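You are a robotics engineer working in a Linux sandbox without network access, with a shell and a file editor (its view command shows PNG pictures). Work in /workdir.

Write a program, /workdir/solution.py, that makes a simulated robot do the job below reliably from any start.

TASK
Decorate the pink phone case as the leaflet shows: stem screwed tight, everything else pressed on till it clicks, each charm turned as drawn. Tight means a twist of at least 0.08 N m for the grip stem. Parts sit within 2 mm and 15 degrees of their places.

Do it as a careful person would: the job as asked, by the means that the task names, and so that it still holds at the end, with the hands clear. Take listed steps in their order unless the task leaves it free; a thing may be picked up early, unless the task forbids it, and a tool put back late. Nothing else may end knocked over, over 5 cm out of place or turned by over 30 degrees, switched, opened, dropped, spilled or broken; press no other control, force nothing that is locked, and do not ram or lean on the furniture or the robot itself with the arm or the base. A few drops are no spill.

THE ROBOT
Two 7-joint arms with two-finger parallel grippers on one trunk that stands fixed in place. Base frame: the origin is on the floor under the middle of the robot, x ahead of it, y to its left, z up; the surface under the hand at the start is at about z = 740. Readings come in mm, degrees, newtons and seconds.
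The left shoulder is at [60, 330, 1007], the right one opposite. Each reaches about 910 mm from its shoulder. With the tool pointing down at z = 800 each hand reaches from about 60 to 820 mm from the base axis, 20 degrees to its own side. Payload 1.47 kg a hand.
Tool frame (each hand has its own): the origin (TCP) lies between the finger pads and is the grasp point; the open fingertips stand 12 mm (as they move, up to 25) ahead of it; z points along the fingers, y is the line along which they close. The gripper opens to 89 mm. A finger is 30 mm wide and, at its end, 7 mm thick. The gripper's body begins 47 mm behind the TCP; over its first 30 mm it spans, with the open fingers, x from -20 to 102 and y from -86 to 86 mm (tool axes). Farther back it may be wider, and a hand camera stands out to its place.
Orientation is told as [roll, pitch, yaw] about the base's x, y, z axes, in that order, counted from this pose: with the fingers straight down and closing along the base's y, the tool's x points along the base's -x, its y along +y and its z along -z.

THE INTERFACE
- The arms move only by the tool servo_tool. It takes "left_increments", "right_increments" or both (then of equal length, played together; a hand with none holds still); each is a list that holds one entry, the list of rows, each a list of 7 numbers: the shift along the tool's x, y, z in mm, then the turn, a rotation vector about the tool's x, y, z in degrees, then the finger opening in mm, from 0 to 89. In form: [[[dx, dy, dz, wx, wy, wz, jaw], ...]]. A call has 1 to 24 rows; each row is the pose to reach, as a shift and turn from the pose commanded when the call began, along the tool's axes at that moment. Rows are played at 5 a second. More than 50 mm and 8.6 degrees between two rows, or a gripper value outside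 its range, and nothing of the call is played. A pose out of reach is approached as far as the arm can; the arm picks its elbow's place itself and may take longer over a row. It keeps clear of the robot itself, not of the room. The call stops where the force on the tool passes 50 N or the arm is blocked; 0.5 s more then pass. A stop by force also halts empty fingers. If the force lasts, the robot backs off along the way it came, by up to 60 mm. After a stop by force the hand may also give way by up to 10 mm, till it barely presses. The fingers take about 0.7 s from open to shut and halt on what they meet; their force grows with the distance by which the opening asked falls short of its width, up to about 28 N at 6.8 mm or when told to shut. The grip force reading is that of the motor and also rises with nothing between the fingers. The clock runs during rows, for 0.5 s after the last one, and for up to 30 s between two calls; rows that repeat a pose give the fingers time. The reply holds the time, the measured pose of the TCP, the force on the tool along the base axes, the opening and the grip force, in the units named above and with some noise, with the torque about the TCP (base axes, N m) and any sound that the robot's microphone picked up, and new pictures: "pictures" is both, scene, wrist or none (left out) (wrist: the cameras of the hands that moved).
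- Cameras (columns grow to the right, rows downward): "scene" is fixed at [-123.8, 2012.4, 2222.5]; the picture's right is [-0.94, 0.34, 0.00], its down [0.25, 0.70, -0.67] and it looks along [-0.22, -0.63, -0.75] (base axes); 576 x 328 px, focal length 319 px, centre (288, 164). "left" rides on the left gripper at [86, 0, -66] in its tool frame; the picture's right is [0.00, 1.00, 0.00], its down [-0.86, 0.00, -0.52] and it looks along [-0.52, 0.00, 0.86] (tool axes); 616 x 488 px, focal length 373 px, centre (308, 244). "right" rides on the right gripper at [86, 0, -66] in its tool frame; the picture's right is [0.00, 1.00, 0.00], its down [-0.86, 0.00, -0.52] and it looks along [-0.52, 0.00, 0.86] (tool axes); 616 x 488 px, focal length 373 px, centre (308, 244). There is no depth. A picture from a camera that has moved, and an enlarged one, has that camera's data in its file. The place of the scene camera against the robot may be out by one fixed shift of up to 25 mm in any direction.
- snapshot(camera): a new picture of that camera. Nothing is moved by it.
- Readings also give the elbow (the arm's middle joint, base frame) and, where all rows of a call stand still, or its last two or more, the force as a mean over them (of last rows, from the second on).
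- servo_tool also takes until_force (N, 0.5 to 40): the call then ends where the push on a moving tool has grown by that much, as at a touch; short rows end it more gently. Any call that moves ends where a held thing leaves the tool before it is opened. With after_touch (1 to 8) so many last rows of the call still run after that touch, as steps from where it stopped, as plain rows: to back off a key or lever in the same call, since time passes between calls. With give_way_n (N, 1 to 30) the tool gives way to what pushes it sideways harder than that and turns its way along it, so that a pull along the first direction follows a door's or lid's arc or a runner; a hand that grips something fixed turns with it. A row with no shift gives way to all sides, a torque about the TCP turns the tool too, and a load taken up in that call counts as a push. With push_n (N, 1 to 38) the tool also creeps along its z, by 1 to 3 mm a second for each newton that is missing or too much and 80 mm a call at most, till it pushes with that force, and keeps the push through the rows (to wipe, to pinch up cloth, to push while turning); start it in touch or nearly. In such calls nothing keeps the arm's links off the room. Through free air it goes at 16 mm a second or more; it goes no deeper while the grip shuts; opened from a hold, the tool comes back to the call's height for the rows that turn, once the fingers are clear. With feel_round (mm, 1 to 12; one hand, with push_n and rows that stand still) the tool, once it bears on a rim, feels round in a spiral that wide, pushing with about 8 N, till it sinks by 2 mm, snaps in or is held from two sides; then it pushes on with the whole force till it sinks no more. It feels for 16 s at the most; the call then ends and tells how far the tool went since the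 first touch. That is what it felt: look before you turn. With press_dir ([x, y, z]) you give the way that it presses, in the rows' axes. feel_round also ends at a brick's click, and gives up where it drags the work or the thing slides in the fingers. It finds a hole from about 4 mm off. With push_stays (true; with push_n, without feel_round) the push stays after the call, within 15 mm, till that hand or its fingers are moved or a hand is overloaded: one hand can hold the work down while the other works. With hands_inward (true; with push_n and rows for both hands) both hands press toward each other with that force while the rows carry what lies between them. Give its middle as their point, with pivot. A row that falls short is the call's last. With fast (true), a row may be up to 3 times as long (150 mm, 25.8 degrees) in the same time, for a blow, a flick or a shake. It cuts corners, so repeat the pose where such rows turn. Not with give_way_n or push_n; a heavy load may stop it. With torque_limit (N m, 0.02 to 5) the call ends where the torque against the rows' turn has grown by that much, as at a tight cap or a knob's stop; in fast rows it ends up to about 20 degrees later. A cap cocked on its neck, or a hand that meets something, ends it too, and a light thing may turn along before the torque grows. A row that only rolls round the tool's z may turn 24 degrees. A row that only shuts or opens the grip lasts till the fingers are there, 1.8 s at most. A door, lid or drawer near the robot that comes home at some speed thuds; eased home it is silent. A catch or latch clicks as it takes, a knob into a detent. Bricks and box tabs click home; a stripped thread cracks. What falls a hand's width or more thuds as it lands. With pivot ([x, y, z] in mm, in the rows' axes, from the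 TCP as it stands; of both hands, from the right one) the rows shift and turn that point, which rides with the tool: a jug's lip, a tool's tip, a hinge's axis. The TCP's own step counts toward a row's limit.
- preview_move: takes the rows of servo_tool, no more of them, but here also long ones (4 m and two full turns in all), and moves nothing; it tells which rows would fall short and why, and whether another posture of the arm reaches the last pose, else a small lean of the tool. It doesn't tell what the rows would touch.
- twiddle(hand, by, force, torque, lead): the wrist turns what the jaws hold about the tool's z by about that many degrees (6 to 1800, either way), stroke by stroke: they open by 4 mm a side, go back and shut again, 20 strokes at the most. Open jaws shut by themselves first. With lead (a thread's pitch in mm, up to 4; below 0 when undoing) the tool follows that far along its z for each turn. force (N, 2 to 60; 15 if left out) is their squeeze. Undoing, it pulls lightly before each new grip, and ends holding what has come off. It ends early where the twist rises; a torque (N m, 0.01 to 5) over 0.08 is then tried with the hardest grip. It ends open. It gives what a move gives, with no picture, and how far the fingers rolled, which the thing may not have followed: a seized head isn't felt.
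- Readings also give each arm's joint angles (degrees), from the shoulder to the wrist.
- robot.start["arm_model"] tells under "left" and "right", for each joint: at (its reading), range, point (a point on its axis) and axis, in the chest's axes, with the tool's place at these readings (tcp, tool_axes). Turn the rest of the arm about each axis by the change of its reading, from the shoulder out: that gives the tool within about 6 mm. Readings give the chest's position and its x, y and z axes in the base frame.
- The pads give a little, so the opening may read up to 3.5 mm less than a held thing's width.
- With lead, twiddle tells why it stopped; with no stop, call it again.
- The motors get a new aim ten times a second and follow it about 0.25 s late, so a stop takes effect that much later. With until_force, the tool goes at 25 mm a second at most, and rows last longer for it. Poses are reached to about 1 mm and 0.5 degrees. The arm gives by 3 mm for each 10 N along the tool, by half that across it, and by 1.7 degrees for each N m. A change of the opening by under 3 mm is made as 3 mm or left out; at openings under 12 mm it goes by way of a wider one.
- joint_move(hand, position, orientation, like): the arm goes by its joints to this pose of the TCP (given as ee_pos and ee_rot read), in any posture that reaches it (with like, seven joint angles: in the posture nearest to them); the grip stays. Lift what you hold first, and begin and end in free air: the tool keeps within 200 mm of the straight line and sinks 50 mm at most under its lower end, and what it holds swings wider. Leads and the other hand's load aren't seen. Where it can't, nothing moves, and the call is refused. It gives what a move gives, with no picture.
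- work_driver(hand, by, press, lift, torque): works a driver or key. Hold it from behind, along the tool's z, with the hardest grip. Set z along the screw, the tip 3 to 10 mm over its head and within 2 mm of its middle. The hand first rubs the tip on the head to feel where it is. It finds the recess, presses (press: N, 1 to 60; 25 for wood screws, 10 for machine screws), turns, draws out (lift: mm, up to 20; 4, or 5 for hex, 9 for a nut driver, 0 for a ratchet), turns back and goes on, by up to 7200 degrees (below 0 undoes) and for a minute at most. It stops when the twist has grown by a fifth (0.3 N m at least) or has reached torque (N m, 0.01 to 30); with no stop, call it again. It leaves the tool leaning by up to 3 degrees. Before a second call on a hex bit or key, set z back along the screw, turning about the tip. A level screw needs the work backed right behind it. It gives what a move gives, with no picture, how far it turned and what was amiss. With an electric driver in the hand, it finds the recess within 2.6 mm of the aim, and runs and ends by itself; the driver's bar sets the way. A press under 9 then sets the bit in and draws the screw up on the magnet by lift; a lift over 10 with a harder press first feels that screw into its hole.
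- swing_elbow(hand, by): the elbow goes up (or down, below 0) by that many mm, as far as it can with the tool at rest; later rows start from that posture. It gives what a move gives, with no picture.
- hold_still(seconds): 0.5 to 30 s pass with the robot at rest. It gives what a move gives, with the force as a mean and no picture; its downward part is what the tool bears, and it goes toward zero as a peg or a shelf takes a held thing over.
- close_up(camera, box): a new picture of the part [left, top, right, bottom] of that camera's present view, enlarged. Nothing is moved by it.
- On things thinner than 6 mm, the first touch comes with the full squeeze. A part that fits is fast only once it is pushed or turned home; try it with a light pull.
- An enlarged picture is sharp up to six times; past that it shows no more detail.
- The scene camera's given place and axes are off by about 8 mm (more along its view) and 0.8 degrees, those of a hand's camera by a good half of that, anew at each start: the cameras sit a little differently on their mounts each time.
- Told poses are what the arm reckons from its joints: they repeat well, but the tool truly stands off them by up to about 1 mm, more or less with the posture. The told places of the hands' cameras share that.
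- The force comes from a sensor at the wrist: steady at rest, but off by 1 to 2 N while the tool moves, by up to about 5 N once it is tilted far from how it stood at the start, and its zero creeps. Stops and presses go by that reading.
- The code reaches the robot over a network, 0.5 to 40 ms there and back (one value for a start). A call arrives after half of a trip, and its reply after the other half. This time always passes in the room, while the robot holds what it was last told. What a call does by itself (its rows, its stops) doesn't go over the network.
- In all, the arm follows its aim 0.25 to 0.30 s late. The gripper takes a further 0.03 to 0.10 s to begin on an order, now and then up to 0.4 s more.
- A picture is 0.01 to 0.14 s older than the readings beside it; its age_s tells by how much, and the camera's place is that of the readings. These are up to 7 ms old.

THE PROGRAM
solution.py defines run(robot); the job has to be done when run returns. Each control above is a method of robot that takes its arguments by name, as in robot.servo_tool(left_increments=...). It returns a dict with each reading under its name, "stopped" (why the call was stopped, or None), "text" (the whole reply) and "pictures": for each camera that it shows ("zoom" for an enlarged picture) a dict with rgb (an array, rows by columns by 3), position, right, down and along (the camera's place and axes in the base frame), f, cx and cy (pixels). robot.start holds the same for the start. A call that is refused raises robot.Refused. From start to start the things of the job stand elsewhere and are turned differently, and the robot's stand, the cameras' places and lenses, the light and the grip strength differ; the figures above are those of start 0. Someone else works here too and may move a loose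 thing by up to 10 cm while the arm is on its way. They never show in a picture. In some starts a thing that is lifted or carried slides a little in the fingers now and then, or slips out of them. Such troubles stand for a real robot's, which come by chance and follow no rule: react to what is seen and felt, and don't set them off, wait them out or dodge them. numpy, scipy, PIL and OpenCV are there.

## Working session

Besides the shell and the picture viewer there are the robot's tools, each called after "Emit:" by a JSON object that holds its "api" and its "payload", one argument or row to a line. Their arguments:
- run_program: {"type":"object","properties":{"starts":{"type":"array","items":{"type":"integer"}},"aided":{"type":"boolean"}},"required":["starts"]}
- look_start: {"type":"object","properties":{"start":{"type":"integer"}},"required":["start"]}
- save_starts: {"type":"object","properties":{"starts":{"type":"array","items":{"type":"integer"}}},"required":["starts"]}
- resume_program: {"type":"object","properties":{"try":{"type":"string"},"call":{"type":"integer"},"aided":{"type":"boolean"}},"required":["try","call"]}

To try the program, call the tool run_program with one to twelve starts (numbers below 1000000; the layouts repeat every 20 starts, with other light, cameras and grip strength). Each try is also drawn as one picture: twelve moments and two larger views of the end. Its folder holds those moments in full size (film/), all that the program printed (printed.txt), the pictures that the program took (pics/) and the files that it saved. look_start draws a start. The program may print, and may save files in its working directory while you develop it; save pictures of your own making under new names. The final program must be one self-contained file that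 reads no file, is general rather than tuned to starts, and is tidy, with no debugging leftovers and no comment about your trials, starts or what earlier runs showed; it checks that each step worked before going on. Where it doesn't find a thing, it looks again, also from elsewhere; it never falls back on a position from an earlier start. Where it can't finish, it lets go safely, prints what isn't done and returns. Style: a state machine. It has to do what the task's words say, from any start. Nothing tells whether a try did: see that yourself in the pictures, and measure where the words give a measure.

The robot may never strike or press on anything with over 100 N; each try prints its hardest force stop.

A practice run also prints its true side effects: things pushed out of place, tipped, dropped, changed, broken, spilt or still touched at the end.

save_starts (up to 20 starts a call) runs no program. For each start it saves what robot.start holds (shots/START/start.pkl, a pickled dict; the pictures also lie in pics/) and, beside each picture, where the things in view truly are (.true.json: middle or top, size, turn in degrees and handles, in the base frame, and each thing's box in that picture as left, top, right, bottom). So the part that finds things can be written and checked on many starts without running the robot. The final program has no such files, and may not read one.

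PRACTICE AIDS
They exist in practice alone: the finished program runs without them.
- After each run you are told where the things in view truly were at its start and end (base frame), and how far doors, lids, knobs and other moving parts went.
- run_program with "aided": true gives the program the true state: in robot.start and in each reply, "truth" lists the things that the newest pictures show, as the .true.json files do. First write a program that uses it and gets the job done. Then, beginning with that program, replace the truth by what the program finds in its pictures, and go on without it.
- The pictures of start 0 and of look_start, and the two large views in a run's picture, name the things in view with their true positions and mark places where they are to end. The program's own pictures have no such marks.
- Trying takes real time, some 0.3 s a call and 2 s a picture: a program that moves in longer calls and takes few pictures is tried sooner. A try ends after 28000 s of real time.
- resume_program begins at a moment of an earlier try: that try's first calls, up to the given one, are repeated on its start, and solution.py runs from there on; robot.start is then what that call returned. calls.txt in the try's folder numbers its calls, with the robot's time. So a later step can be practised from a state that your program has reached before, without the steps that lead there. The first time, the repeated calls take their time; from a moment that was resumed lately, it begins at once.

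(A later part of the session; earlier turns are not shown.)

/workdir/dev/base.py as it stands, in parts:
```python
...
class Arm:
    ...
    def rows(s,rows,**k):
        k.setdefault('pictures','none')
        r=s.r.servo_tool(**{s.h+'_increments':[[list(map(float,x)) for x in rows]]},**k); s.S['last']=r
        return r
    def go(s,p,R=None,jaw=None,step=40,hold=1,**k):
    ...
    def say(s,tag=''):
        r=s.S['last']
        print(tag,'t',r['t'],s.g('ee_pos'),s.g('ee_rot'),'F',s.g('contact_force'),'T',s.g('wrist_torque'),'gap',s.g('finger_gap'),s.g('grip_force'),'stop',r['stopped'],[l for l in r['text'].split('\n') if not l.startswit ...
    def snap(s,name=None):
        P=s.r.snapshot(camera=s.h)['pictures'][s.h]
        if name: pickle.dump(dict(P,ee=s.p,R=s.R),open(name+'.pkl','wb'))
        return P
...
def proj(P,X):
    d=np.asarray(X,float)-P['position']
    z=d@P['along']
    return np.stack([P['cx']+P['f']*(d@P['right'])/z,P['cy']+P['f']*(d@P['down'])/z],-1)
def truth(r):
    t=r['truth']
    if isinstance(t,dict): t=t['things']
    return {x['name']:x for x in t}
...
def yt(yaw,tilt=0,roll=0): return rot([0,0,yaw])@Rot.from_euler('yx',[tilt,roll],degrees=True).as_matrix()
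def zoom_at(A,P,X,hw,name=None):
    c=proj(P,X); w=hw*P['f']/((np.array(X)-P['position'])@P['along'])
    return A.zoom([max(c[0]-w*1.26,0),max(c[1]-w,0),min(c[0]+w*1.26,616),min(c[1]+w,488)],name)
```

```bash
cd /workdir; cat > tmp/cal.py <<'E'
import pickle,numpy as np,sys,cv2
sys.path.insert(0,'dev')
from base import *
from scipy.optimize import least_squares
np.set_printoptions(suppress=True,linewidth=200,precision=2)
H=np.array([(21,65),(21,33),(0,-5),(-25,-34),(25,-34),(0,-52),(-25,-70),(25,-70)],float)
def w(H,c): return np.c_[c[0]+H[:,1],c[1]-H[:,0],np.full(len(H),c[2])]
def holes(P,c):
    out=[]
    g=P['rgb'][...,0].astype(np.float32)
    for X in w(H,c):
        u=proj(P,X); r=int(12*P['f']/np.linalg.norm(X-P['position']))
        x0,y0=int(u[0])-r,int(u[1])-r
        if x0<0 or y0<0 or x0+2*r>616 or y0+2*r>488: out.append([np.nan]*3); continue
        p=g[y0:y0+2*r,x0:x0+2*r]; bg=np.percentile(p,70)
        n,lab,st,ce=cv2.connectedComponentsWithStats((p<bg*0.65).astype(np.uint8))
        k=[i for i in range(1,n) if st[i,0]>0 and st[i,1]>0 and st[i,0]+st[i,2]<2*r and st[i,1]+st[i,3]<2*r and st[i,4]>15]
        if not k: out.append([np.nan]*3); continue
        i=min(k,key=lambda i:np.linalg.norm(ce[i]-r))
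        m=cv2.dilate((lab==i).astype(np.uint8),np.ones((5,5)))>0
        lo=np.percentile(p[lab==i],80)
        wt=np.clip((bg*.93-p)/(bg*.93-lo),0,1)*m
        yy,xx=np.mgrid[:2*r,:2*r]
        out.append([x0+(xx*wt).sum()/wt.sum()+.5,y0+(yy*wt).sum()/wt.sum()+.5,2*np.sqrt(wt.sum()/np.pi)*np.linalg.norm(X-P['position'])/P['f']])
    return np.array(out)
for run in ['008_start2','008_start25']:
  for h in ['left','right']:
    Ps=[pickle.load(open(f'runs/{run}/{h}{i}.pkl','rb')) for i in range(12)]
    off=np.array([P['R'].T@(P['position']-P['ee']) for P in Ps]); print(run,h,'told mount',off.mean(0),off.std(0))
    U=[holes(P,[488,70,769]) for P in Ps]
    def res(x,fr=True):
        o=[]
        Hh=H+x[10:26].reshape(8,2); a=x[9]; Hr=Hh@np.array([[np.cos(a),np.sin(a)],[-np.sin(a),np.cos(a)]])
        for P,u in zip(Ps,U):
            A=np.c_[P['right'],P['down'],P['along']]; B=A@Rot.from_rotvec(x[3:6]).as_matrix()
            Q=dict(P,position=P['position']+A@x[:3],right=B[:,0],down=B[:,1],along=B[:,2],f=P['f']*(1+x[26]))
            o.append(np.nan_to_num(proj(Q,w(Hr,x[6:9]))-u[:,:2]))
        if not fr: return np.array(o)
        return np.r_[np.array(o).ravel(),x[10:26]*0.1,x[26]*1]
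    x=np.zeros(27); x[6:9]=488,70,769
    s=least_squares(res,x); x=s.x
    print(' dt',x[:3],'dr',np.degrees(x[3:6]),'case',x[6:9],np.degrees(x[9]).round(2),'df%',(x[26]*100).round(2),'rms',s.fun.std().round(3))
    print(' ',(H+x[10:26].reshape(8,2)).ravel())
    r=res(x,False); print('  per view mean',r.mean(1).ravel(),'within',(r-r.mean(1,keepdims=True)).std().round(3), 'diam',U[1][:,2])
E
python3 tmp/cal.py
```

```text
008_start2 left told mount [ 86.6    0.1  -67.23] [0.31 0.33 0.2 ]
 dt [1.04 0.16 3.11] dr [-0.07  0.03  0.28] case [488.61  69.87 769.72] -0.06 df% -1.0 rms 0.313
  [ 21.01  65.02  21.01  33.05   0.01  -5.   -25.03 -34.02  25.01 -34.     0.   -52.03 -25.01 -70.02  25.   -69.99]
  per view mean [-0.24 -0.06  0.48 -0.29 -0.05 -0.18 -0.41  0.81  0.07  0.23 -0.27 -0.39  0.4   0.21 -0.12 -0.49  0.02 -0.18  0.08  0.45  0.04 -0.21  0.02  0.08] within 0.11 diam [5.6  6.01 8.8  6.15 6.17 6.37 6.72 6.67]
008_start2 right told mount [ 85.41  -0.38 -66.96] [1.03 1.36 0.28]
 dt [-2.1   3.25  1.44] dr [ 0.07 -0.43  0.62] case [488.94  67.44 768.64] -0.9 df% 0.07 rms 0.312
  [ 21.03  65.19  21.05  33.18  -0.03  -4.98 -25.07 -34.02  25.07 -34.02  -0.01 -52.09 -25.08 -70.12  25.04 -70.14]
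  per view mean [ 0.13 -0.41 -0.37  0.02  0.06  0.18 -0.33 -0.01 -0.03  0.05  0.83 -0.11 -0.02 -0.12 -0.07 -0.11 -0.22 -0.06  0.27  0.08  0.25  0.34 -0.54  0.13] within 0.174 diam [5.61 6.19 8.65 5.96 6.01 6.21 6.56 6.58]
008_start25 left told mount [ 86.61   0.03 -67.09] [0.26 0.24 0.18]
 dt [ 3.42  1.8  -2.32] dr [ 0.32  1.46 -5.38] case [489.9   70.6  768.97] 5.44 df% 3.9 rms 1.778
  [ 20.48  62.06  20.45  31.05   0.3   -5.6  -23.6  -33.32  24.33 -33.4    0.33 -50.57 -24.46 -69.22  24.16 -67.99]
  per view mean [-0.09  0.23  0.02 -0.09 -0.21  0.54  0.27 -0.01  0.88  0.27  0.41  0.34  0.23  0.02  0.72  0.1  -2.25 -1.65  0.79  0.35 -0.22 -0.1  -0.54 -0.01] within 1.726 diam [5.49 5.77 8.48 5.95 5.95 6.13 6.38 6.48]
008_start25 right told mount [ 85.48  -0.11 -66.85] [0.83 1.23 0.24]
 dt [ 0.12 -2.6   7.56] dr [ 0.36 -0.26  0.31] case [488.58  68.24 769.38] -0.45 df% 0.2 rms 0.255
  [ 20.96  64.83  20.98  32.96  -0.01  -5.03 -24.95 -33.95  24.99 -33.98   0.02 -51.98 -24.97 -69.92  24.98 -69.95]
  per view mean [-0.13 -0.07  0.09  0.15  0.04  0.31 -0.05  0.14  0.03  0.15  0.06 -0.11  0.16 -0.63  0.03  0.05 -0.48  0.04 -0.1   0.05 -0.14 -0.13  0.52  0.01] within 0.146 diam [5.82 6.36 9.08 6.34 6.28 6.56 6.87 6.91]
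```

```bash
cd /workdir; cat > tmp/c2.py <<'E'
import pickle,numpy as np,sys
sys.path.insert(0,'dev')
from base import *
np.set_printoptions(suppress=True,linewidth=200,precision=2)
for run in ['008_start2','008_start25']:
  for h in ['left','right']:
    Ps=[pickle.load(open(f'runs/{run}/{h}{i}.pkl','rb')) for i in range(12)]
    A=np.vstack([np.c_[P['R'],np.eye(3)] for P in Ps]); b=np.concatenate([P['position']-P['ee'] for P in Ps])
    x=np.linalg.lstsq(A,b,rcond=None)[0]; print(run,h,x,(A@x-b).std())
    print(np.array([Rot.from_matrix((P['R']@CAX).T@np.c_[P['right'],P['down'],P['along']]).as_rotvec(degrees=True) for P in Ps]).T)
    print((A@x-b).reshape(-1,3).T)
E
python3 tmp/c2.py
```

```text
008_start2 left [ 86.43  -0.03 -65.98  -0.28  -0.15   1.28] 0.1989840138830714
[[-0.08 -0.09 -0.14 -0.1   0.01  0.03 -0.07 -0.03 -0.08  0.05  0.03  0.01]
 [-0.05 -0.01 -0.03  0.   -0.04 -0.09 -0.12 -0.11 -0.08 -0.1   0.02  0.03]
 [ 0.02 -0.04  0.06 -0.03 -0.02  0.03 -0.06 -0.02 -0.03 -0.02 -0.08  0.07]]
[[-0.31 -0.09  0.16  0.28 -0.33  0.25 -0.18 -0.11  0.22  0.12  0.03 -0.04]
 [-0.2   0.25 -0.02  0.18 -0.18 -0.04  0.05 -0.11 -0.11  0.37 -0.17 -0.03]
 [ 0.06 -0.46 -0.15  0.36 -0.24  0.14 -0.18 -0.03  0.25  0.11  0.11  0.04]]
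008_start2 right [ 86.38   0.02 -66.21  -0.44  -1.97   0.73] 0.1235544849676691
[[-0.11 -0.14 -0.07 -0.1  -0.02 -0.06 -0.03 -0.03 -0.07  0.09  0.01  0.09]
 [-0.03  0.03  0.    0.07  0.06  0.09  0.05  0.06  0.02  0.05 -0.04  0.01]
 [ 0.03 -0.04 -0.06  0.02  0.09  0.05  0.05  0.11  0.03  0.01  0.03  0.05]]
[[-0.01  0.18 -0.11  0.06 -0.02  0.18 -0.04 -0.2  -0.12  0.17 -0.31  0.22]
 [ 0.05 -0.06  0.01 -0.03  0.19  0.01 -0.01  0.08 -0.22  0.   -0.09  0.06]
 [-0.15  0.09 -0.19 -0.11 -0.   -0.01  0.01  0.09  0.14  0.14 -0.   -0.02]]
008_start25 left [ 86.42  -0.06 -66.25  -0.21  -0.25   0.85] 0.1453274975755244
[[ 0.15  0.06  0.13  0.11 -0.04 -0.05 -0.01  0.01 -0.07 -0.11 -0.2  -0.16]
 [ 0.04 -0.02  0.05  0.09  0.15  0.18  0.19  0.17  0.15  0.11  0.03  0.04]
 [-0.09 -0.06 -0.   -0.01  0.   -0.04  0.08 -0.01  0.07  0.01 -0.07 -0.04]]
[[-0.04  0.04  0.03 -0.01  0.03 -0.35 -0.04  0.01  0.16  0.05 -0.03  0.15]
 [ 0.09 -0.19 -0.02 -0.21  0.04  0.23  0.07 -0.09  0.28 -0.32  0.04  0.07]
 [-0.14 -0.03 -0.09 -0.2   0.31  0.17 -0.01 -0.06  0.08  0.    0.11 -0.14]]
008_start25 right [ 86.35  -0.04 -66.12   0.14  -1.71   0.73] 0.15826613625674057
[[ 0.05  0.05  0.11  0.07 -0.05 -0.09 -0.09 -0.02 -0.06 -0.14 -0.17 -0.17]
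 [ 0.04  0.05  0.07 -0.04 -0.1  -0.12 -0.11 -0.06 -0.04  0.    0.03 -0.  ]
 [-0.13 -0.08 -0.05 -0.13 -0.19 -0.06 -0.13 -0.16 -0.11 -0.15 -0.01 -0.06]]
[[-0.2   0.05  0.03 -0.12  0.21  0.24  0.09  0.08 -0.11 -0.29 -0.12  0.14]
 [-0.21  0.16 -0.07 -0.09 -0.07 -0.02  0.11  0.05  0.04 -0.06  0.26 -0.08]
 [ 0.1  -0.3  -0.25 -0.    0.3   0.2  -0.28  0.1   0.09  0.15 -0.1  -0.  ]]
```

```bash
cd /workdir; cat > tmp/cal2.py <<'E'
exec(open('tmp/cal.py').read().split("for run in")[0])
for run in ['008_start2','008_start25']:
  for h in ['left','right']:
    Ps=[pickle.load(open(f'runs/{run}/{h}{i}.pkl','rb')) for i in range(12)]
    U=[holes(P,[488,70,769]) for P in Ps]
    for mode in ['told','ee','eepos']:
      def res(x,fr=True):
        o=[]
        a=x[9]; Hr=H@np.array([[np.cos(a),np.sin(a)],[-np.sin(a),np.cos(a)]])
        for P,u in zip(Ps,U):
            A=np.c_[P['right'],P['down'],P['along']]; pos=P['position']
            if mode=='ee': A=P['R']@CAX
            if mode!='told': pos=P['ee']+A@CAX.T@[86.4,0,-66.1]
            B=A@Rot.from_rotvec(x[3:6]).as_matrix()
            Q=dict(P,position=pos+A@x[:3],right=B[:,0],down=B[:,1],along=B[:,2])
            o.append(np.nan_to_num(proj(Q,w(Hr,x[6:9]))-u[:,:2]))
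        if not fr: return np.array(o)
        return np.array(o).ravel()
      x=np.zeros(10); x[6:9]=488,70,769
      s=least_squares(res,x,loss='soft_l1',f_scale=.5); x=s.x
      r=res(x,False)
      print(run,h,mode,'dt',x[:3],'dr',np.degrees(x[3:6]),'case',x[6:9],np.degrees(x[9]).round(2),'mad',(np.median(abs(s.fun))*1.48).round(3),'view',np.median(r,1).std().round(2))
E
python3 tmp/cal2.py
```

```text
008_start2 left told dt [0.92 0.28 1.35] dr [-0.03  0.07  0.27] case [488.65  69.88 769.74] -0.05 mad 0.264 view 0.31
008_start2 left ee dt [ 1.86 -0.02  1.62] dr [-0.1  -0.22  0.33] case [488.63  70.07 768.2 ] -0.17 mad 0.266 view 0.27
008_start2 left eepos dt [1.48 0.02 1.44] dr [-0.09 -0.13  0.43] case [488.79  70.04 768.38] -0.25 mad 0.301 view 0.28
008_start2 right told dt [-2.77  3.12  2.11] dr [ 0.05 -0.21  0.39] case [489.01  67.47 768.69] -0.61 mad 0.207 view 0.25
008_start2 right ee dt [-2.17  3.49  2.07] dr [ 0.11 -0.46  0.84] case [489.11  69.41 767.89] -1.09 mad 0.233 view 0.19
008_start2 right eepos dt [-2.15  3.7   2.09] dr [ 0.19 -0.45  0.77] case [489.32  69.38 767.83] -1.04 mad 0.226 view 0.22
008_start25 left told dt [ 5.06  2.76 -3.22] dr [ 0.12  0.31 -0.1 ] case [489.18  70.03 769.18] 0.03 mad 0.193 view 0.2
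008_start25 left ee dt [ 4.04  2.39 -3.57] dr [-0.05  0.59 -0.14] case [489.96  70.29 768.51] 0.12 mad 0.196 view 0.15
008_start25 left eepos dt [ 4.33  2.38 -3.45] dr [-0.01  0.55 -0.35] case [489.62  70.29 768.36] 0.36 mad 0.206 view 0.17
008_start25 right told dt [ 0.09 -2.56  7.64] dr [ 0.36 -0.26  0.39] case [488.55  68.22 769.38] -0.52 mad 0.194 view 0.22
008_start25 right ee dt [-1.27 -2.38  7.61] dr [ 0.33  0.25 -0.37] case [488.85  69.92 768.71] 0.26 mad 0.267 view 0.25
008_start25 right eepos dt [-1.41 -2.34  7.6 ] dr [ 0.38  0.28 -0.24] case [488.57  69.92 768.68] 0.25 mad 0.219 view 0.23
```

```bash
cd /workdir; python3 - <<'E'
s=open('dev/base.py').read()
a=s.index("        print(tag,'t'"); b=s.index("    def snap")
s=s[:a]+"""        ex=[l[:170] for l in r['text'].split('\\n') if not l.startswith(('left_','right_','chest','t:','left joints','right joints'))]
        print(tag,'t',r['t'],s.g('ee_pos'),s.g('ee_rot'),'F',s.g('contact_force'),'T',s.g('wrist_torque'),'gap',s.g('finger_gap'),s.g('grip_force'),ex)
"""+s[b:]
s+='''
def ext(g): return float(np.interp(g,[0,12,20,30,40,60,89],[24.2,25.1,25.2,24.7,23.9,21,12.2]))
def pick(A,xy,ztip,yaw,w,tag=''):
    R=yt(yaw); z=ztip+ext(w)
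    A.go([*xy,z+40],R,jaw=w+10); A.go([*xy,z+40],R); A.go([*xy,z],R,step=10); A.go([*xy,z],R); A.say(tag+' at')
    A.jaw=0; A.rows([[0,0,0,0,0,0,0]]*3); A.say(tag+' shut')
    A.go([*xy,z+40],R,step=10); A.say(tag+' up')
    return z
'''
open('dev/base.py','w').write(s)
E
cat > dev/p6.py <<'E'
def run(robot):
    S={'last':robot.start}
    L=Arm(robot,'left',S); Rr=Arm(robot,'right',S)
    T=truth(robot.start)
    L.go([380,300,950],yt(0)); Rr.go([400,-200,950],yt(0))
    L.go([400,110,900],yt(90)); L.go([400,130,900],yt(90,-55)) if False else None
    Rv=yt(-90+360,-50) 
    L.go([400,130,900],yt(180)); L.go([400,130,900],yt(270)); L.go([400,130,880],yt(270,-59)); L.say()
    for n,ztip,w,dy in [('grip stem',754,26,0),('diamond charm',755,12,-35.5),('grip disc',742.5,34,0),('camera guard',745,31,0)]:
        t=T[n]; xy=t['centre'][:2]
        yaw=(t['yaw']+90+dy+135)%180-135 if n in('diamond charm','camera guard') else -90
        z=pick(Rr,xy,ztip,yaw,w,n)
        P=Rr.snap(n+'_own'); X=Rr.p+[0,0,-25]; zoom_at(Rr,P,X,25,n+'_ownz')
        Rr.go([400,-20,950],yt(-90)); X=Rr.p+[0,0,-25]
        P=L.snap(); zoom_at(L,P,X,32,n+'_side')
        Rr.go([400,-20,950],yt(-90,-55)); X=Rr.p+Rr.R@[0,0,25]
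        P=L.snap(); zoom_at(L,P,X,32,n+'_under')
        Rr.go([400,-20,950],yt(-90))
        Rr.go([*xy,z+30],yt(yaw)); Rr.go([*xy,z+30],yt(yaw));  Rr.go([*xy,z+0.5],yt(yaw),step=3,until_force=4); Rr.say('down')
        Rr.jaw=w+10; Rr.rows([[0,0,0,0,0,0,w+10]]*3); Rr.go([*xy,z+60])
E
cat dev/base.py dev/p6.py > solution.py
```

```text
(no output)
```

Emit:
{"api": "run_program", "payload": {
  "starts": [7],
  "aided": true
}}

```text
start 7: the program ran to its end; ended at 112 s after 86 calls; force stops 0; side effects: none; picture: runs/009_start7/film.png
truly, at the start (base frame, mm): star charm middle [505.0, 232.0, 758.0], turned 107.0 degrees; round charm middle [548.0, 220.0, 754.0], turned -90.0 degrees; triangle charm middle [509.0, -125.0, 758.0], turned 12.0 degrees; square charm middle [448.0, 220.0, 754.0], turned -60.0 degrees; heart charm middle [473.0, -130.0, 754.0], turned -50.0 degrees; diamond charm middle [548.0, -80.0, 754.0], turned -120.0 degrees; hexagon charm middle [523.0, 270.0, 754.0], turned -75.0 degrees; camera guard middle [338.0, 57.0, 744.0], turned -76.0 degrees; grip stem middle [448.0, -80.0, 759.0], turned -90.0 degrees; grip disc middle [341.0, -66.0, 745.0], turned -142.0 degrees; oval charm middle [473.0, 270.0, 754.0], turned -65.0 degrees; pentagon charm middle [499.0, -80.0, 754.0], turned -65.0 degrees; charm case middle [488.0, 70.0, 762.0], turned -90.0 degrees; leaflet middle [720.0, 151.0, 873.0], turned -95.0 degrees
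truly, at the end (base frame, mm): triangle charm middle [509.0, -125.0, 758.0], turned 12.0 degrees; square charm middle [448.0, 220.0, 754.0], turned -60.0 degrees; heart charm middle [473.0, -130.0, 754.0], turned -50.0 degrees; diamond charm middle [548.0, -81.0, 754.0], turned -121.0 degrees; camera guard middle [338.0, 57.0, 744.0], turned -76.0 degrees; grip stem middle [448.0, -81.0, 759.0], turned -90.0 degrees; grip disc middle [341.0, -66.0, 745.0], turned -145.0 degrees; charm case middle [488.0, 70.0, 762.0], turned -90.0 degrees; oval charm middle [473.0, 270.0, 754.0], turned -65.0 degrees; pentagon charm middle [499.0, -80.0, 754.0], turned -65.0 degrees; leaflet middle [720.0, 151.0, 873.0], turned -95.0 degrees
 t 14.7 [399.9, 130.1, 879.7] [-0.5, -58.8, -89.2] F [-0.1, -0.1, -0.1] T [0.0, 0.0, 0.01] gap 88.8 0.1 []
grip stem at t 21.3 [448.0, -79.6, 779.7] [0.1, -0.1, -89.9] F [-0.1, -0.1, 0.0] T [0.03, -0.01, 0.0] gap 35.6 0.0 []
grip stem shut t 22.6 [448.2, -79.5, 779.9] [0.1, -0.1, -90.1] F [0.2, 0.0, 0.7] T [-0.01, -0.03, 0.01] gap 26.0 27.8 []
grip stem up t 24.2 [448.6, -80.5, 818.7] [0.1, -0.1, -90.1] F [0.0, -0.2, -0.1] T [0.04, 0.0, 0.0] gap 26.0 28.0 []
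down t 36.3 [448.0, -80.3, 779.8] [0.3, 0.1, -90.1] F [0.3, 0.1, 0.5] T [0.01, 0.0, 0.01] gap 26.0 27.9 ["stopped in row 12 (right hand): the force on the tool changed by as much as was asked; the commanded pose now lies on the row's line, as far along as the tool got"]
diamond charm at t 44.0 [548.4, -79.8, 780.0] [0.0, 0.1, -65.3] F [0.0, -0.3, 0.1] T [0.04, -0.01, 0.0] gap 21.6 0.0 []
diamond charm shut t 45.4 [548.4, -79.8, 780.0] [0.0, 0.1, -65.3] F [0.1, -0.3, -0.1] T [0.05, 0.01, 0.01] gap 12.4 27.5 []
diamond charm up t 47.1 [547.6, -80.0, 820.7] [-0.1, -0.3, -65.8] F [0.0, -0.2, 0.1] T [0.03, 0.0, 0.0] gap 12.4 28.0 []
down t 59.5 [548.1, -80.3, 780.4] [-0.1, -0.1, -65.4] F [-0.1, -0.2, 0.1] T [0.04, -0.02, 0.01] gap 12.4 28.7 []
grip disc at t 67.5 [340.6, -66.0, 767.0] [0.1, 0.0, -89.7] F [0.1, 0.0, 0.1] T [0.01, 0.01, 0.0] gap 44.4 0.0 []
grip disc shut t 68.8 [340.6, -66.0, 767.0] [0.1, 0.0, -89.7] F [0.1, -0.2, 0.3] T [0.04, 0.01, 0.01] gap 33.6 27.8 []
grip disc up t 70.4 [340.5, -66.1, 807.6] [0.1, 0.0, -89.7] F [-0.2, -0.1, -0.4] T [0.02, -0.03, 0.0] gap 33.6 27.6 []
down t 82.0 [340.9, -65.9, 766.6] [0.0, 0.1, -89.7] F [-0.1, -0.2, 0.0] T [0.03, -0.02, 0.01] gap 33.6 27.6 []
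camera guard at t 91.5 [338.4, 57.3, 769.5] [0.1, -0.1, 13.8] F [-0.1, 0.0, 0.1] T [0.01, -0.01, 0.01] gap 40.4 0.1 []
camera guard shut t 92.9 [338.4, 57.3, 769.5] [0.1, -0.1, 13.8] F [-0.1, -0.1, 0.0] T [0.02, -0.02, 0.0] gap 31.2 27.9 []
camera guard up t 94.6 [338.1, 57.2, 810.3] [-0.2, 0.1, 13.9] F [0.0, 0.0, -0.3] T [0.01, 0.0, 0.01] gap 31.2 27.6 []
down t 109.7 [338.5, 56.7, 769.6] [0.2, -0.1, 13.9] F [0.2, -0.2, -0.2] T [0.02, 0.03, 0.01] gap 31.2 28.1 []
```

```bash
cd /workdir; python3 -c "
import cv2,pickle,numpy as np
L=lambda n: pickle.load(open(f'runs/009_start7/{n}.pkl','rb'))['rgb'][::-1,::-1,::-1]
a=np.vstack([np.hstack([L(n+'_'+k) for n in ['grip stem','diamond charm','grip disc','camera guard']]) for k in ['ownz','side','under']])
a=(255*(a/255.)**0.7).astype(np.uint8)
cv2.imwrite('tmp/a.png',cv2.resize(a,None,fx=.8,fy=.8,interpolation=cv2.INTER_AREA))
"
```

```text
(no output)
```

View /workdir/tmp/a.png

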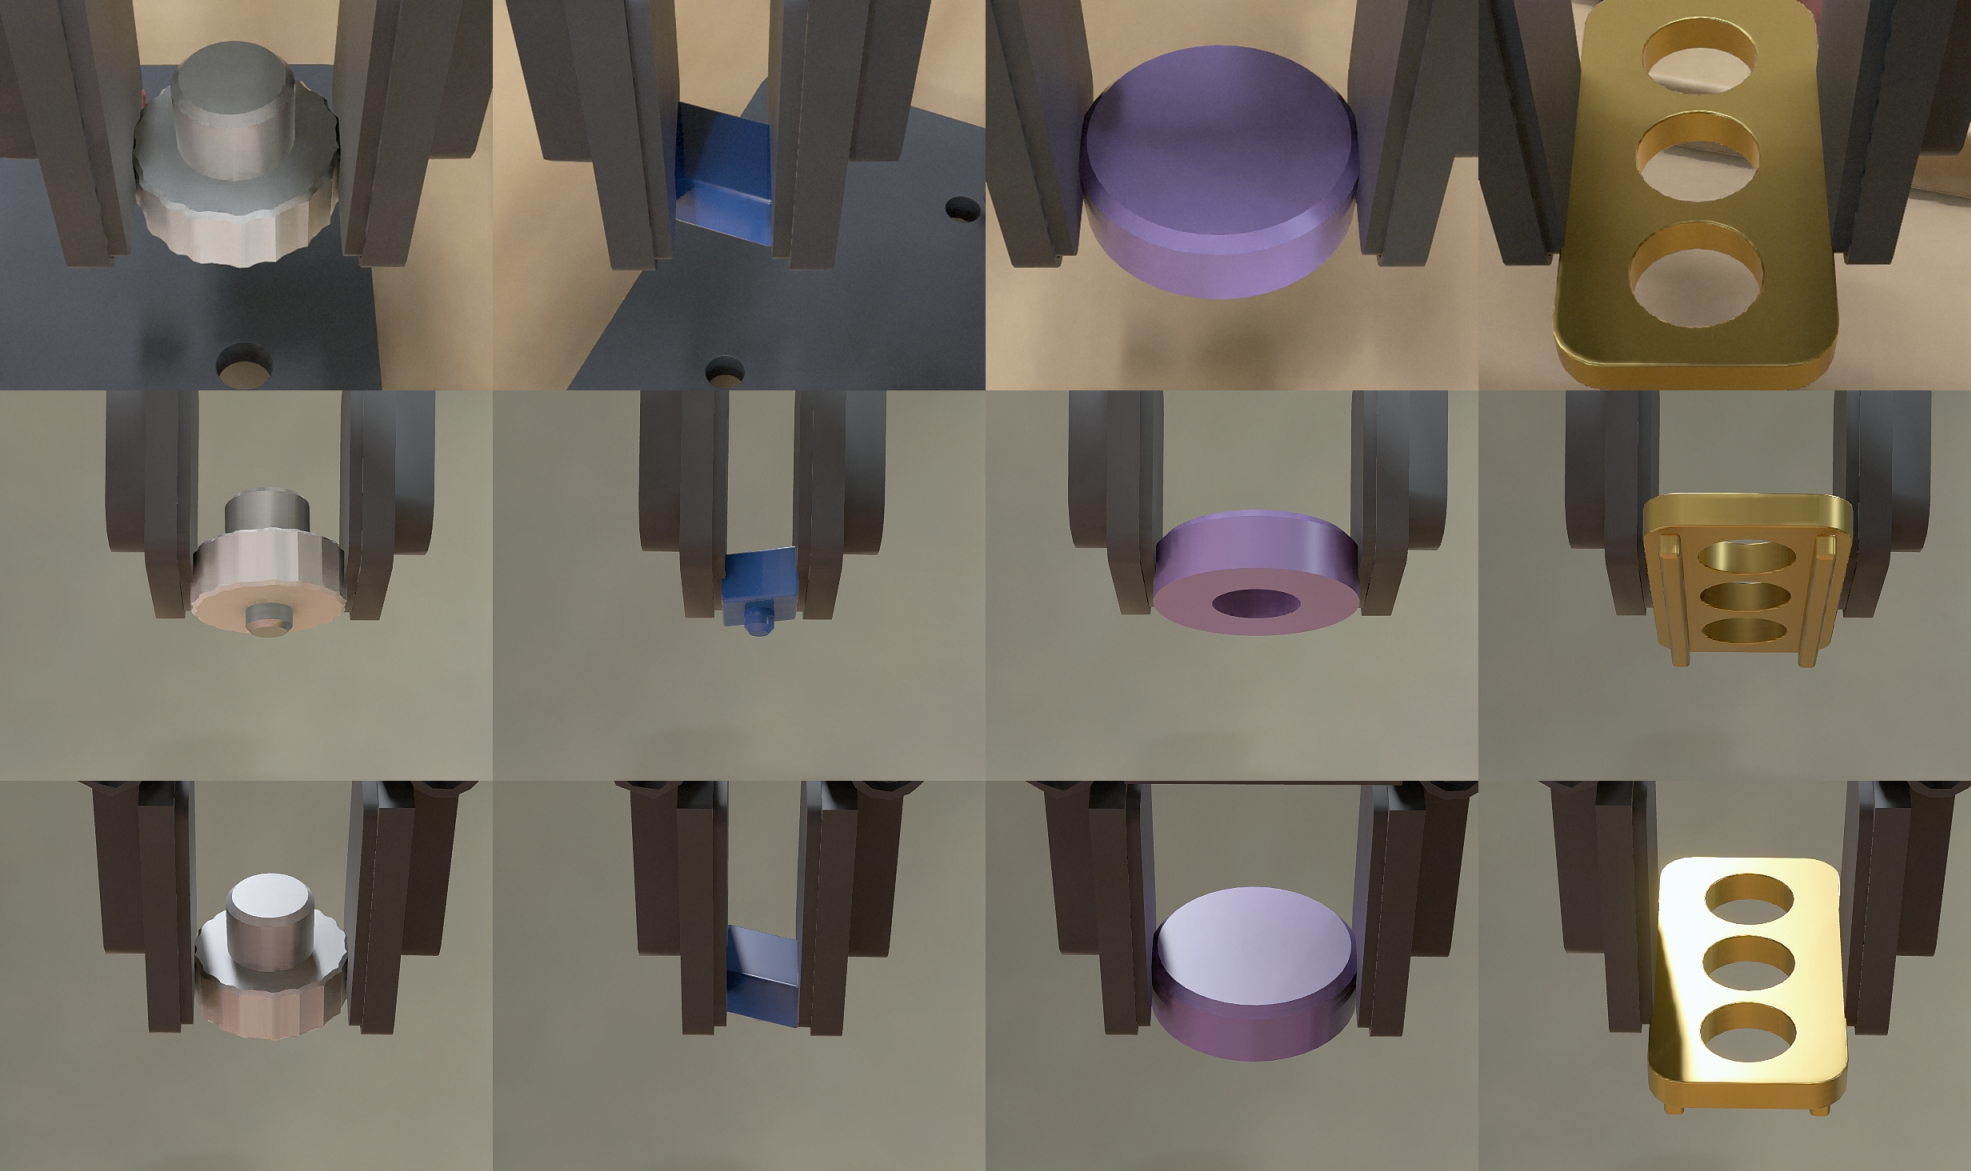

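```bash
cd /workdir; cat > dev/p7.py <<'E'
def run(robot):
    S={'last':robot.start}
    L=Arm(robot,'left',S); Rr=Arm(robot,'right',S)
    T=truth(robot.start); C=np.array([488.4,70])
    def W(u,v): return C+[v,-u]
    def tr(A,n):
        r=robot.snapshot(camera=A.h); t=truth(r).get(n); print('   truth',t and (t['centre'],t['yaw'],t['tilt']))
    L.go([380,300,950],yt(0)); A=Rr; A.go([400,-200,950],yt(0))
    z=pick(A,[448.4,-80],754,-90,26)
    xy=W(0,-5)
    A.go([*xy,z+40]); A.go([*xy,z+26],yt(-90));A.go([*xy,z+24],yt(-90)); A.say('above')
    A.rows([[0,0,i*.5,0,0,0,0] for i in range(1,21)],until_force=3); A.say('touch'); print('dz',A.p[2]-z); tr(A,'grip stem')
    A.rows([[0,0,0,0,0,0,0]]*5,push_n=6); A.say('push'); print('dz',A.p[2]-z); tr(A,'grip stem')
    A.rows([[0,0,0,0,0,8*i,0] for i in range(1,16)],push_n=5,torque_limit=0.1); A.say('turn'); print('dz',A.p[2]-z); tr(A,'grip stem')
    for k in range(3):
        S['last']=robot.twiddle(hand='right',by=360,force=20,torque=0.12,lead=1.25); A.say('twiddle'); print(S['last']['text'][-400:]); print('dz',A.p[2]-z); tr(A,'grip stem')
        if 'twist' in S['last']['text'] and k>0: break
E
cat dev/base.py dev/p7.py > solution.py
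```

```text
(no output)
```

Emit:
{"api": "run_program", "payload": {
  "starts": [7],
  "aided": true
}}

```text
start 7: the program ran to its end; ended at 93 s after 23 calls; force stops 0; side effects: none; picture: runs/010_start7/film.png
truly, at the start (base frame, mm): star charm middle [505.0, 232.0, 758.0], turned 107.0 degrees; round charm middle [548.0, 220.0, 754.0], turned -90.0 degrees; triangle charm middle [509.0, -125.0, 758.0], turned 12.0 degrees; square charm middle [448.0, 220.0, 754.0], turned -60.0 degrees; heart charm middle [473.0, -130.0, 754.0], turned -50.0 degrees; diamond charm middle [548.0, -80.0, 754.0], turned -120.0 degrees; hexagon charm middle [523.0, 270.0, 754.0], turned -75.0 degrees; camera guard middle [338.0, 57.0, 744.0], turned -76.0 degrees; grip stem middle [448.0, -80.0, 759.0], turned -90.0 degrees; grip disc middle [341.0, -66.0, 745.0], turned -142.0 degrees; oval charm middle [473.0, 270.0, 754.0], turned -65.0 degrees; pentagon charm middle [499.0, -80.0, 754.0], turned -65.0 degrees; charm case middle [488.0, 70.0, 762.0], turned -90.0 degrees; leaflet middle [720.0, 151.0, 873.0], turned -95.0 degrees
truly, at the end (base frame, mm): star charm middle [505.0, 232.0, 758.0], turned 107.0 degrees; round charm middle [548.0, 220.0, 754.0], turned -90.0 degrees; square charm middle [448.0, 220.0, 754.0], turned -60.0 degrees; diamond charm middle [548.0, -80.0, 754.0], turned -120.0 degrees; hexagon charm middle [523.0, 270.0, 754.0], turned -75.0 degrees; camera guard middle [338.0, 57.0, 744.0], turned -76.0 degrees; grip stem middle [484.0, 70.0, 776.0], turned 94.0 degrees; grip disc middle [341.0, -66.0, 745.0], turned -142.0 degrees; charm case middle [488.0, 70.0, 762.0], turned -90.0 degrees; pentagon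 charm middle [499.0, -80.0, 754.0], turned -65.0 degrees; oval charm middle [473.0, 270.0, 754.0], turned -65.0 degrees; leaflet middle [720.0, 151.0, 873.0], turned -95.0 degrees; purple lead middle [388.0, 565.0, 742.0]; small purple plug middle [507.0, 541.0, 744.0], turned -90.0 degrees; pocket power bank middle [623.0, 595.0, 771.0], turned -90.0 degrees
F [0.2, -0.1, 0.5] T [0.04, 0.01, 0.0] gap 26.0 28.1 ["stopped in row 14 (right hand): the force on the tool changed by as much as was asked; the commanded pose now lies on the row's line, as far along as the tool got"]
dz 20.0
   truth ([483.0, 70.0, 779.0], -90.0, 0)
push t 21.1 [483.3, 70.1, 798.9] [-0.1, 0.0, -90.2] F [-2.3, -1.7, 5.9] T [-0.04, 0.07, 0.01] gap 26.0 28.1 []
dz 20.0
   truth ([483.0, 70.0, 779.0], -90.0, 0)
turn t 24.7 [483.7, 69.7, 798.5] [-0.3, -0.1, 149.9] F [-0.4, -1.2, 4.8] T [-0.04, 0.08, 0.03] gap 26.0 28.2 []
dz 19.600000000000023
   truth ([483.0, 70.0, 778.0], 150.0, 0)
twiddle t 52.1 [483.1, 71.0, 797.1] [-0.2, -0.5, 149.9] F [0.0, -0.2, -0.1] T [0.05, 0.0, 0.0] gap 38.8 0.2 ['fingers rolled: 360.0', 'strokes: 4']
5, 149.9]
right_contact_force: [0.0, -0.2, -0.1]
right_mean force: [0.0, -0.19, 0.01]
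right_wrist_torque: [0.05, 0.0, 0.0]
right_finger_gap: 38.8
right_grip_force: 0.2
right_joint angles: [66.9, 36.9, -27.7, 99.4, 22.4, 49.2, 59.2]
right_elbow: [166.0, -143.9, 1214.0]
chest position: [0.0, 0.1, 1007.0]
chest axes: [[1.0, 0.0, 0.0], [0.0, 1.0, 0.0], [0.0, 0.0, 1.0]]
fingers rolled: 360.0
strokes: 4
dz 18.200000000000045
   truth ([483.0, 71.0, 777.0], 150.0, 0)
twiddle t 79.5 [483.6, 70.3, 797.6] [-0.8, -0.8, 149.8] F [-0.2, -0.2, -0.2] T [0.04, -0.04, 0.01] gap 38.4 0.0 ['fingers rolled: 360.0', 'strokes: 4']
]
right_contact_force: [-0.2, -0.2, -0.2]
right_mean force: [-0.16, -0.24, -0.14]
right_wrist_torque: [0.04, -0.04, 0.01]
right_finger_gap: 38.4
right_grip_force: 0.0
right_joint angles: [55.0, 33.8, -13.8, 100.6, 11.9, 46.4, 65.5]
right_elbow: [188.0, -168.9, 1222.1]
chest position: [0.0, 0.1, 1007.0]
chest axes: [[1.0, 0.0, 0.0], [0.0, 1.0, 0.0], [0.0, 0.0, 1.0]]
fingers rolled: 360.0
strokes: 4
dz 18.700000000000045
   truth ([483.0, 70.0, 776.0], 147.0, 0)
twiddle t 93.2 [483.7, 70.0, 797.9] [-1.3, -0.8, 158.2] F [0.1, -0.1, -0.1] T [0.03, 0.02, 0.01] gap 38.4 0.1 ['fingers rolled: 41.0', 'strokes: 2', 'stopped: the twist at the wrist rose to the torque asked for']
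ce: [-0.09, -0.27, 0.0]
right_wrist_torque: [0.03, 0.02, 0.01]
right_finger_gap: 38.4
right_grip_force: 0.1
right_joint angles: [52.3, 33.2, -10.6, 101.0, 9.9, 45.8, 58.2]
right_elbow: [191.9, -174.9, 1224.0]
chest position: [0.0, 0.1, 1007.0]
chest axes: [[1.0, 0.0, 0.0], [0.0, 1.0, 0.0], [0.0, 0.0, 1.0]]
fingers rolled: 41.0
strokes: 2
stopped: the twist at the wrist rose to the torque asked for
dz 19.0
   truth ([484.0, 70.0, 776.0], 94.0, 0)
```

```bash
cd /workdir; cat > dev/p8.py <<'E'
def run(robot):
    S={'last':robot.start}
    L=Arm(robot,'left',S); Rr=Arm(robot,'right',S)
    C=np.array([488.4,70])
    def W(u,v): return C+[v,-u]
    def tr(A,n):
        r=robot.snapshot(camera=A.h); t=truth(r).get(n); print('   truth',t and (t['centre'],t['yaw'],t['tilt']))
    A=Rr; A.jaw=38
    A.go([*W(0,-5),797],yt(200)); A.go([*W(0,-5),797],yt(-90)); A.jaw=0; A.rows([[0]*7]*4); A.say('shut')
    for k in range(14):
        a=2 if k<8 else 5
        A.rows([[0,0,0,0,0,a,0]]*4); r=S['last']; print(A.g('ee_rot')[2],A.g('wrist_torque'),[l for l in r['text'].split('\n') if 'ound' in l or 'mean' in l])
    tr(A,'grip stem')
E
cat dev/base.py dev/p8.py > solution.py
```

```text
(no output)
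```

Emit:
{"api": "resume_program", "payload": {
  "try": "runs/010_start7",
  "call": 23,
  "aided": true
}}

```text
start 7: the program ran to its end; ended at 118 s after 18 calls; force stops 0; side effects: charm stem is still touched; picture: runs/011_start7/film.png
truly, at the start (base frame, mm): star charm middle [505.0, 232.0, 758.0], turned 107.0 degrees; round charm middle [548.0, 220.0, 754.0], turned -90.0 degrees; triangle charm middle [509.0, -125.0, 758.0], turned 12.0 degrees; square charm middle [448.0, 220.0, 754.0], turned -60.0 degrees; heart charm middle [473.0, -130.0, 754.0], turned -50.0 degrees; diamond charm middle [548.0, -80.0, 754.0], turned -120.0 degrees; hexagon charm middle [523.0, 270.0, 754.0], turned -75.0 degrees; camera guard middle [338.0, 57.0, 744.0], turned -76.0 degrees; grip stem middle [448.0, -80.0, 759.0], turned -90.0 degrees; grip disc middle [341.0, -66.0, 745.0], turned -142.0 degrees; oval charm middle [473.0, 270.0, 754.0], turned -65.0 degrees; pentagon charm middle [499.0, -80.0, 754.0], turned -65.0 degrees; charm case middle [488.0, 70.0, 762.0], turned -90.0 degrees; leaflet middle [720.0, 151.0, 873.0], turned -95.0 degrees
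truly, at the end (base frame, mm): star charm middle [505.0, 232.0, 758.0], turned 107.0 degrees; round charm middle [548.0, 220.0, 754.0], turned -90.0 degrees; triangle charm middle [509.0, -125.0, 758.0], turned 12.0 degrees; square charm middle [448.0, 220.0, 754.0], turned -60.0 degrees; diamond charm middle [548.0, -80.0, 754.0], turned -120.0 degrees; hexagon charm middle [523.0, 270.0, 754.0], turned -75.0 degrees; camera guard middle [338.0, 57.0, 744.0], turned -76.0 degrees; grip stem middle [484.0, 70.0, 776.0], turned 89.0 degrees; grip disc middle [341.0, -66.0, 745.0], turned -142.0 degrees; charm case middle [488.0, 70.0, 763.0], turned -91.0 degrees; pentagon charm middle [499.0, -80.0, 754.0], turned -65.0 degrees; oval charm middle [473.0, 270.0, 754.0], turned -65.0 degrees; leaflet middle [720.0, 151.0, 873.0], turned -95.0 degrees; purple lead middle [388.0, 565.0, 742.0]; small purple plug middle [507.0, 541.0, 744.0], turned -90.0 degrees; pocket power bank middle [623.0, 595.0, 771.0], turned -90.0 degrees
shut t 99.2 [483.7, 70.7, 797.2] [0.0, -0.5, -90.0] F [0.1, 0.0, 0.1] T [0.02, 0.04, 0.01] gap 26.0 27.6 []
-91.8 [-0.06, 0.05, 0.14] ['left_mean force: [-0.06, -0.18, -0.08]', 'right_mean force: [0.59, -1.16, 0.39]']
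-93.7 [0.02, -0.01, 0.16] ['left_mean force: [-0.07, -0.21, -0.1]', 'right_mean force: [0.58, -0.8, 0.15]']
-95.3 [0.03, 0.02, 0.33] ['left_mean force: [-0.08, -0.2, -0.11]', 'right_mean force: [0.41, -0.39, -0.01]']
-97.6 [0.04, -0.01, 0.29] ['left_mean force: [-0.05, -0.18, -0.11]', 'right_mean force: [-0.09, -0.14, -0.09]']
-99.7 [0.02, 0.02, 0.26] ['left_mean force: [-0.02, -0.19, -0.15]', 'right_mean force: [0.15, -0.19, -0.13]']
-101.6 [0.02, -0.01, 0.2] ['left_mean force: [-0.01, -0.17, -0.12]', 'right_mean force: [0.44, 0.17, -0.04]']
-103.7 [0.03, -0.02, 0.29] ['left_mean force: [-0.02, -0.17, -0.07]', 'right_mean force: [0.33, -0.08, -0.09]']
-105.3 [0.02, 0.01, 0.35] ['left_mean force: [-0.06, -0.17, -0.06]', 'right_mean force: [0.3, -0.14, 0.01]']
-110.1 [0.04, 0.02, 0.54] ['left_mean force: [-0.04, -0.2, -0.12]', 'right_mean force: [0.26, -0.29, -0.03]']
-115.3 [0.04, 0.02, 0.45] ['left_mean force: [-0.05, -0.18, -0.14]', 'right_mean force: [0.57, -0.28, -0.1]']
-120.5 [0.05, -0.03, 0.38] ['left_mean force: [-0.1, -0.2, -0.2]', 'right_mean force: [2.4, -0.46, -0.19]']
-125.2 [0.02, -0.02, 0.32] ['left_mean force: [-0.07, -0.18, -0.18]', 'right_mean force: [1.23, -0.33, 0.03]']
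-130.4 [0.03, -0.02, 0.25] ['left_mean force: [-0.05, -0.18, -0.17]', 'right_mean force: [2.58, -0.72, -0.18]']
-135.1 [0.04, 0.01, 0.34] ['left_mean force: [-0.02, -0.19, -0.15]', 'right_mean force: [1.27, -0.65, -0.08]']
   truth ([484.0, 70.0, 776.0], 89.0, 0)
```

```bash
cd /workdir; cat > dev/p9.py <<'E'
def run(robot):
    S={'last':robot.start}
    L=Arm(robot,'left',S); Rr=Arm(robot,'right',S)
    C=np.array([488.5,70])
    def W(u,v): return C+[v,-u]
    def tr(A,n):
        r=robot.snapshot(camera=A.h); t=truth(r).get(n); print('   truth',t and (t['centre'],t['yaw'],t['tilt']))
    def br(A,tag,z):
        r=S['last']; ex=[l[:150] for l in r['text'].split('\n') if not l.startswith(('left_','right_','chest','t:','left joints','right joints','stopped in row'))]
        print('  ',tag,'t',r['t'],'xy',(A.p[:2]-A.xy).round(1),'above seat %.1f'%(A.p[2]-z),A.g('contact_force'),ex)
    def put(A,n,xy,zs,yaw,w,feel):
        A.xy=xy; print(n)
        A.go([*A.p[:2],zs+35]); A.go([*xy,zs+35],yt(yaw)); A.go([*xy,zs+8],yt(yaw),step=10); A.go([*xy,zs+7],yt(yaw),hold=2); br(A,'above',zs)
        A.rows([[0,0,i*.5,0,0,0,0] for i in range(1,21)],until_force=3); br(A,'touch',zs)
        if feel:
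            A.rows([[0]*7]*5,push_n=22,feel_round=3); br(A,'feel',zs)
        else:
          for f in (6,12,18,25):
            A.rows([[0]*7]*6,push_n=f); br(A,f'push{f}',zs)
            if 'click' in S['last']['text']: break
        A.jaw=w+7; A.rows([[0,0,0,0,0,0,w+7]]*3); br(A,'open',zs); A.go([*A.p[:2],zs+40],step=10); tr(A,n)
    A=Rr; A.jaw=38
    A.go([*W(0,-5),850],yt(200)); A.go([*W(0,-5),850],yt(-90)); A.go([*W(0,-5),850],yt(0))
    z=pick(A,[338,57],745,14,31); put(A,'camera guard',W(-19.4,46.4),z+768.5-744,0,31,False)
    A.go([400,-200,880],yt(-60)); A=L
    z=pick(A,[548.5,220],755,90,17); put(A,'round charm',W(21,33),z+16.5,90,17,False)
    z=pick(A,[448.5,220],755,30,15); put(A,'square charm',W(25,-34)+[0.8,0],z+16.5,0,15,False)
    z=pick(A,[523.5,270],755,105,16); put(A,'hexagon charm',W(25,-70)+[1.5,1],z+16.5,90,16,True)
    A.go([400,300,900]); A=Rr
    z=pick(A,[548.5,-80],755,-65.5,12); put(A,'diamond charm',W(-25,-70)+[0,1.5],z+16.5,-35.5,12,False)
    z=pick(A,[341,-66],742.5,-90,34); put(A,'grip disc',W(0,-5),z+768.5+18-740-7,-90,34,False)
E
cat dev/base.py dev/p9.py > solution.py
```

```text
(no output)
```

Emit:
{"api": "resume_program", "payload": {
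  "try": "runs/010_start7",
  "call": 23,
  "aided": true
}}

```text
start 7: the program ran to its end; ended at 286 s after 110 calls; force stops 0; side effects: none; picture: runs/012_start7/film.png
truly, at the start (base frame, mm): star charm middle [505.0, 232.0, 758.0], turned 107.0 degrees; round charm middle [548.0, 220.0, 754.0], turned -90.0 degrees; triangle charm middle [509.0, -125.0, 758.0], turned 12.0 degrees; square charm middle [448.0, 220.0, 754.0], turned -60.0 degrees; heart charm middle [473.0, -130.0, 754.0], turned -50.0 degrees; diamond charm middle [548.0, -80.0, 754.0], turned -120.0 degrees; hexagon charm middle [523.0, 270.0, 754.0], turned -75.0 degrees; camera guard middle [338.0, 57.0, 744.0], turned -76.0 degrees; grip stem middle [448.0, -80.0, 759.0], turned -90.0 degrees; grip disc middle [341.0, -66.0, 745.0], turned -142.0 degrees; oval charm middle [473.0, 270.0, 754.0], turned -65.0 degrees; pentagon charm middle [499.0, -80.0, 754.0], turned -65.0 degrees; charm case middle [488.0, 70.0, 762.0], turned -90.0 degrees; leaflet middle [720.0, 151.0, 873.0], turned -95.0 degrees
truly, at the end (base frame, mm): round charm middle [522.0, 49.0, 771.0], turned -90.0 degrees; triangle charm middle [509.0, -125.0, 758.0], turned 12.0 degrees; square charm middle [455.0, 45.0, 771.0], turned -90.0 degrees; heart charm middle [473.0, -130.0, 754.0], turned -50.0 degrees; diamond charm middle [418.0, 100.0, 775.0], turned -91.0 degrees; camera guard middle [535.0, 89.0, 770.0], turned -90.0 degrees; grip stem middle [484.0, 70.0, 776.0], turned 93.0 degrees; grip disc middle [484.0, 70.0, 787.0], turned -144.0 degrees; charm case middle [488.0, 70.0, 762.0], turned -90.0 degrees; oval charm middle [473.0, 270.0, 754.0], turned -65.0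 degrees; pentagon charm middle [499.0, -80.0, 754.0], turned -65.0 degrees; leaflet middle [720.0, 151.0, 873.0], turned -95.0 degrees; purple lead middle [388.0, 565.0, 742.0]; pocket power bank middle [623.0, 595.0, 771.0], turned -90.0 degrees; pocket power bank middle [623.0, 650.0, 771.0], turned -90.0 degrees
5, 780.3] [0.0, 0.0, 105.1] F [-0.2, -0.3, 0.1] T [0.06, -0.02, 0.0] gap 26.0 0.1 []
 shut t 197.2 [524.0, 269.5, 780.3] [0.0, 0.0, 105.1] F [-0.3, -0.1, 0.1] T [0.03, -0.04, 0.0] gap 16.0 28.2 []
 up t 198.8 [523.1, 270.7, 820.4] [0.0, 0.0, 105.1] F [-0.4, -0.2, -0.2] T [0.04, -0.05, 0.0] gap 0.0 22.4 ['stopped in row 5 (left hand): the held thing left the tool; the commanded pose is now the measured one']
hexagon charm
   above t 204.4 xy [ 0.7 -0.1] above seat 7.1 [-0.4, 0.0, -0.1] []
   touch t 208.9 xy [0.5 0. ] above seat -3.4 [0.0, -0.4, -0.2] []
   feel t 226.1 xy [0.4 0. ] above seat -3.4 [-0.7, -0.7, 6.5] ['the left tool went since the first touch: [-0.1, 0.0, 0.0]']
   open t 228.1 xy [ 0.6 -0.1] above seat -2.6 [0.6, -0.4, 2.3] []
   truth None
 at t 237.5 [549.5, -80.3, 779.6] [0.1, -0.2, -66.0] F [0.1, -0.3, 0.0] T [0.04, 0.02, 0.02] gap 22.0 0.1 []
 shut t 238.9 [549.3, -80.3, 779.9] [0.3, 0.0, -65.9] F [-0.1, -0.2, -0.2] T [0.04, 0.01, 0.03] gap 12.4 27.8 []
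 up t 240.6 [549.2, -80.0, 820.1] [-0.2, -0.1, -65.5] F [0.1, 0.0, -0.2] T [0.01, 0.01, 0.01] gap 12.4 27.6 []
diamond charm
   above t 246.2 xy [-0.8 -0.7] above seat 7.1 [0.1, -0.3, 0.0] []
   touch t 248.7 xy [-0.7 -0.7] above seat 3.5 [0.1, -0.4, 0.2] []
   push6 t 250.5 xy [0.  0.2] above seat 3.4 [-1.1, -1.8, 6.4] []
   push12 t 252.2 xy [1.1 1.5] above seat 3.4 [-1.1, -2.5, 11.4] []
   push18 t 254.0 xy [1.2 2.2] above seat 3.4 [-3.0, -5.0, 18.3] []
   push25 t 255.7 xy [1.5 2.7] above seat 3.3 [-4.4, -6.5, 25.0] []
   open t 257.5 xy [1.6 2.8] above seat 3.4 [0.0, -0.3, 0.0] []
   truth ([419.0, 100.0, 775.0], -91.0, 0)
 at t 264.9 [340.7, -66.0, 766.7] [0.0, 0.1, -89.8] F [-0.2, -0.2, -0.1] T [0.04, -0.03, 0.03] gap 44.4 0.0 []
 shut t 266.2 [340.7, -66.0, 766.7] [0.0, 0.1, -89.8] F [0.0, -0.2, -0.2] T [0.04, -0.01, 0.03] gap 33.6 27.7 []
 up t 268.0 [341.5, -65.6, 808.0] [-0.1, -0.3, -90.3] F [-0.2, -0.2, -0.3] T [0.03, -0.02, 0.01] gap 33.6 27.9 []
grip disc
   above t 273.2 xy [-0.1  0.4] above seat 7.3 [0.0, -0.3, 0.1] []
   touch t 274.9 xy [0.1 0.4] above seat 6.1 [-0.1, -0.3, -0.3] []
   push6 t 276.7 xy [0.3 0.8] above seat 3.3 [-1.2, -0.9, 6.0] []
   push12 t 278.4 xy [0.5 0.8] above seat 3.2 [-3.8, -3.5, 11.8] []
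   push18 t 280.2 xy [0.6 0.9] above seat 3.0 [-4.7, -5.8, 17.7] []
   push25 t 281.9 xy [0.5 2.4] above seat -4.2 [-6.7, -5.7, 20.5] ['heard: snap']
   open t 284.1 xy [0.3 2.1] above seat -4.1 [-0.3, -0.2, 0.0] []
   truth ([484.0, 70.0, 787.0], -144.0, 0)
```

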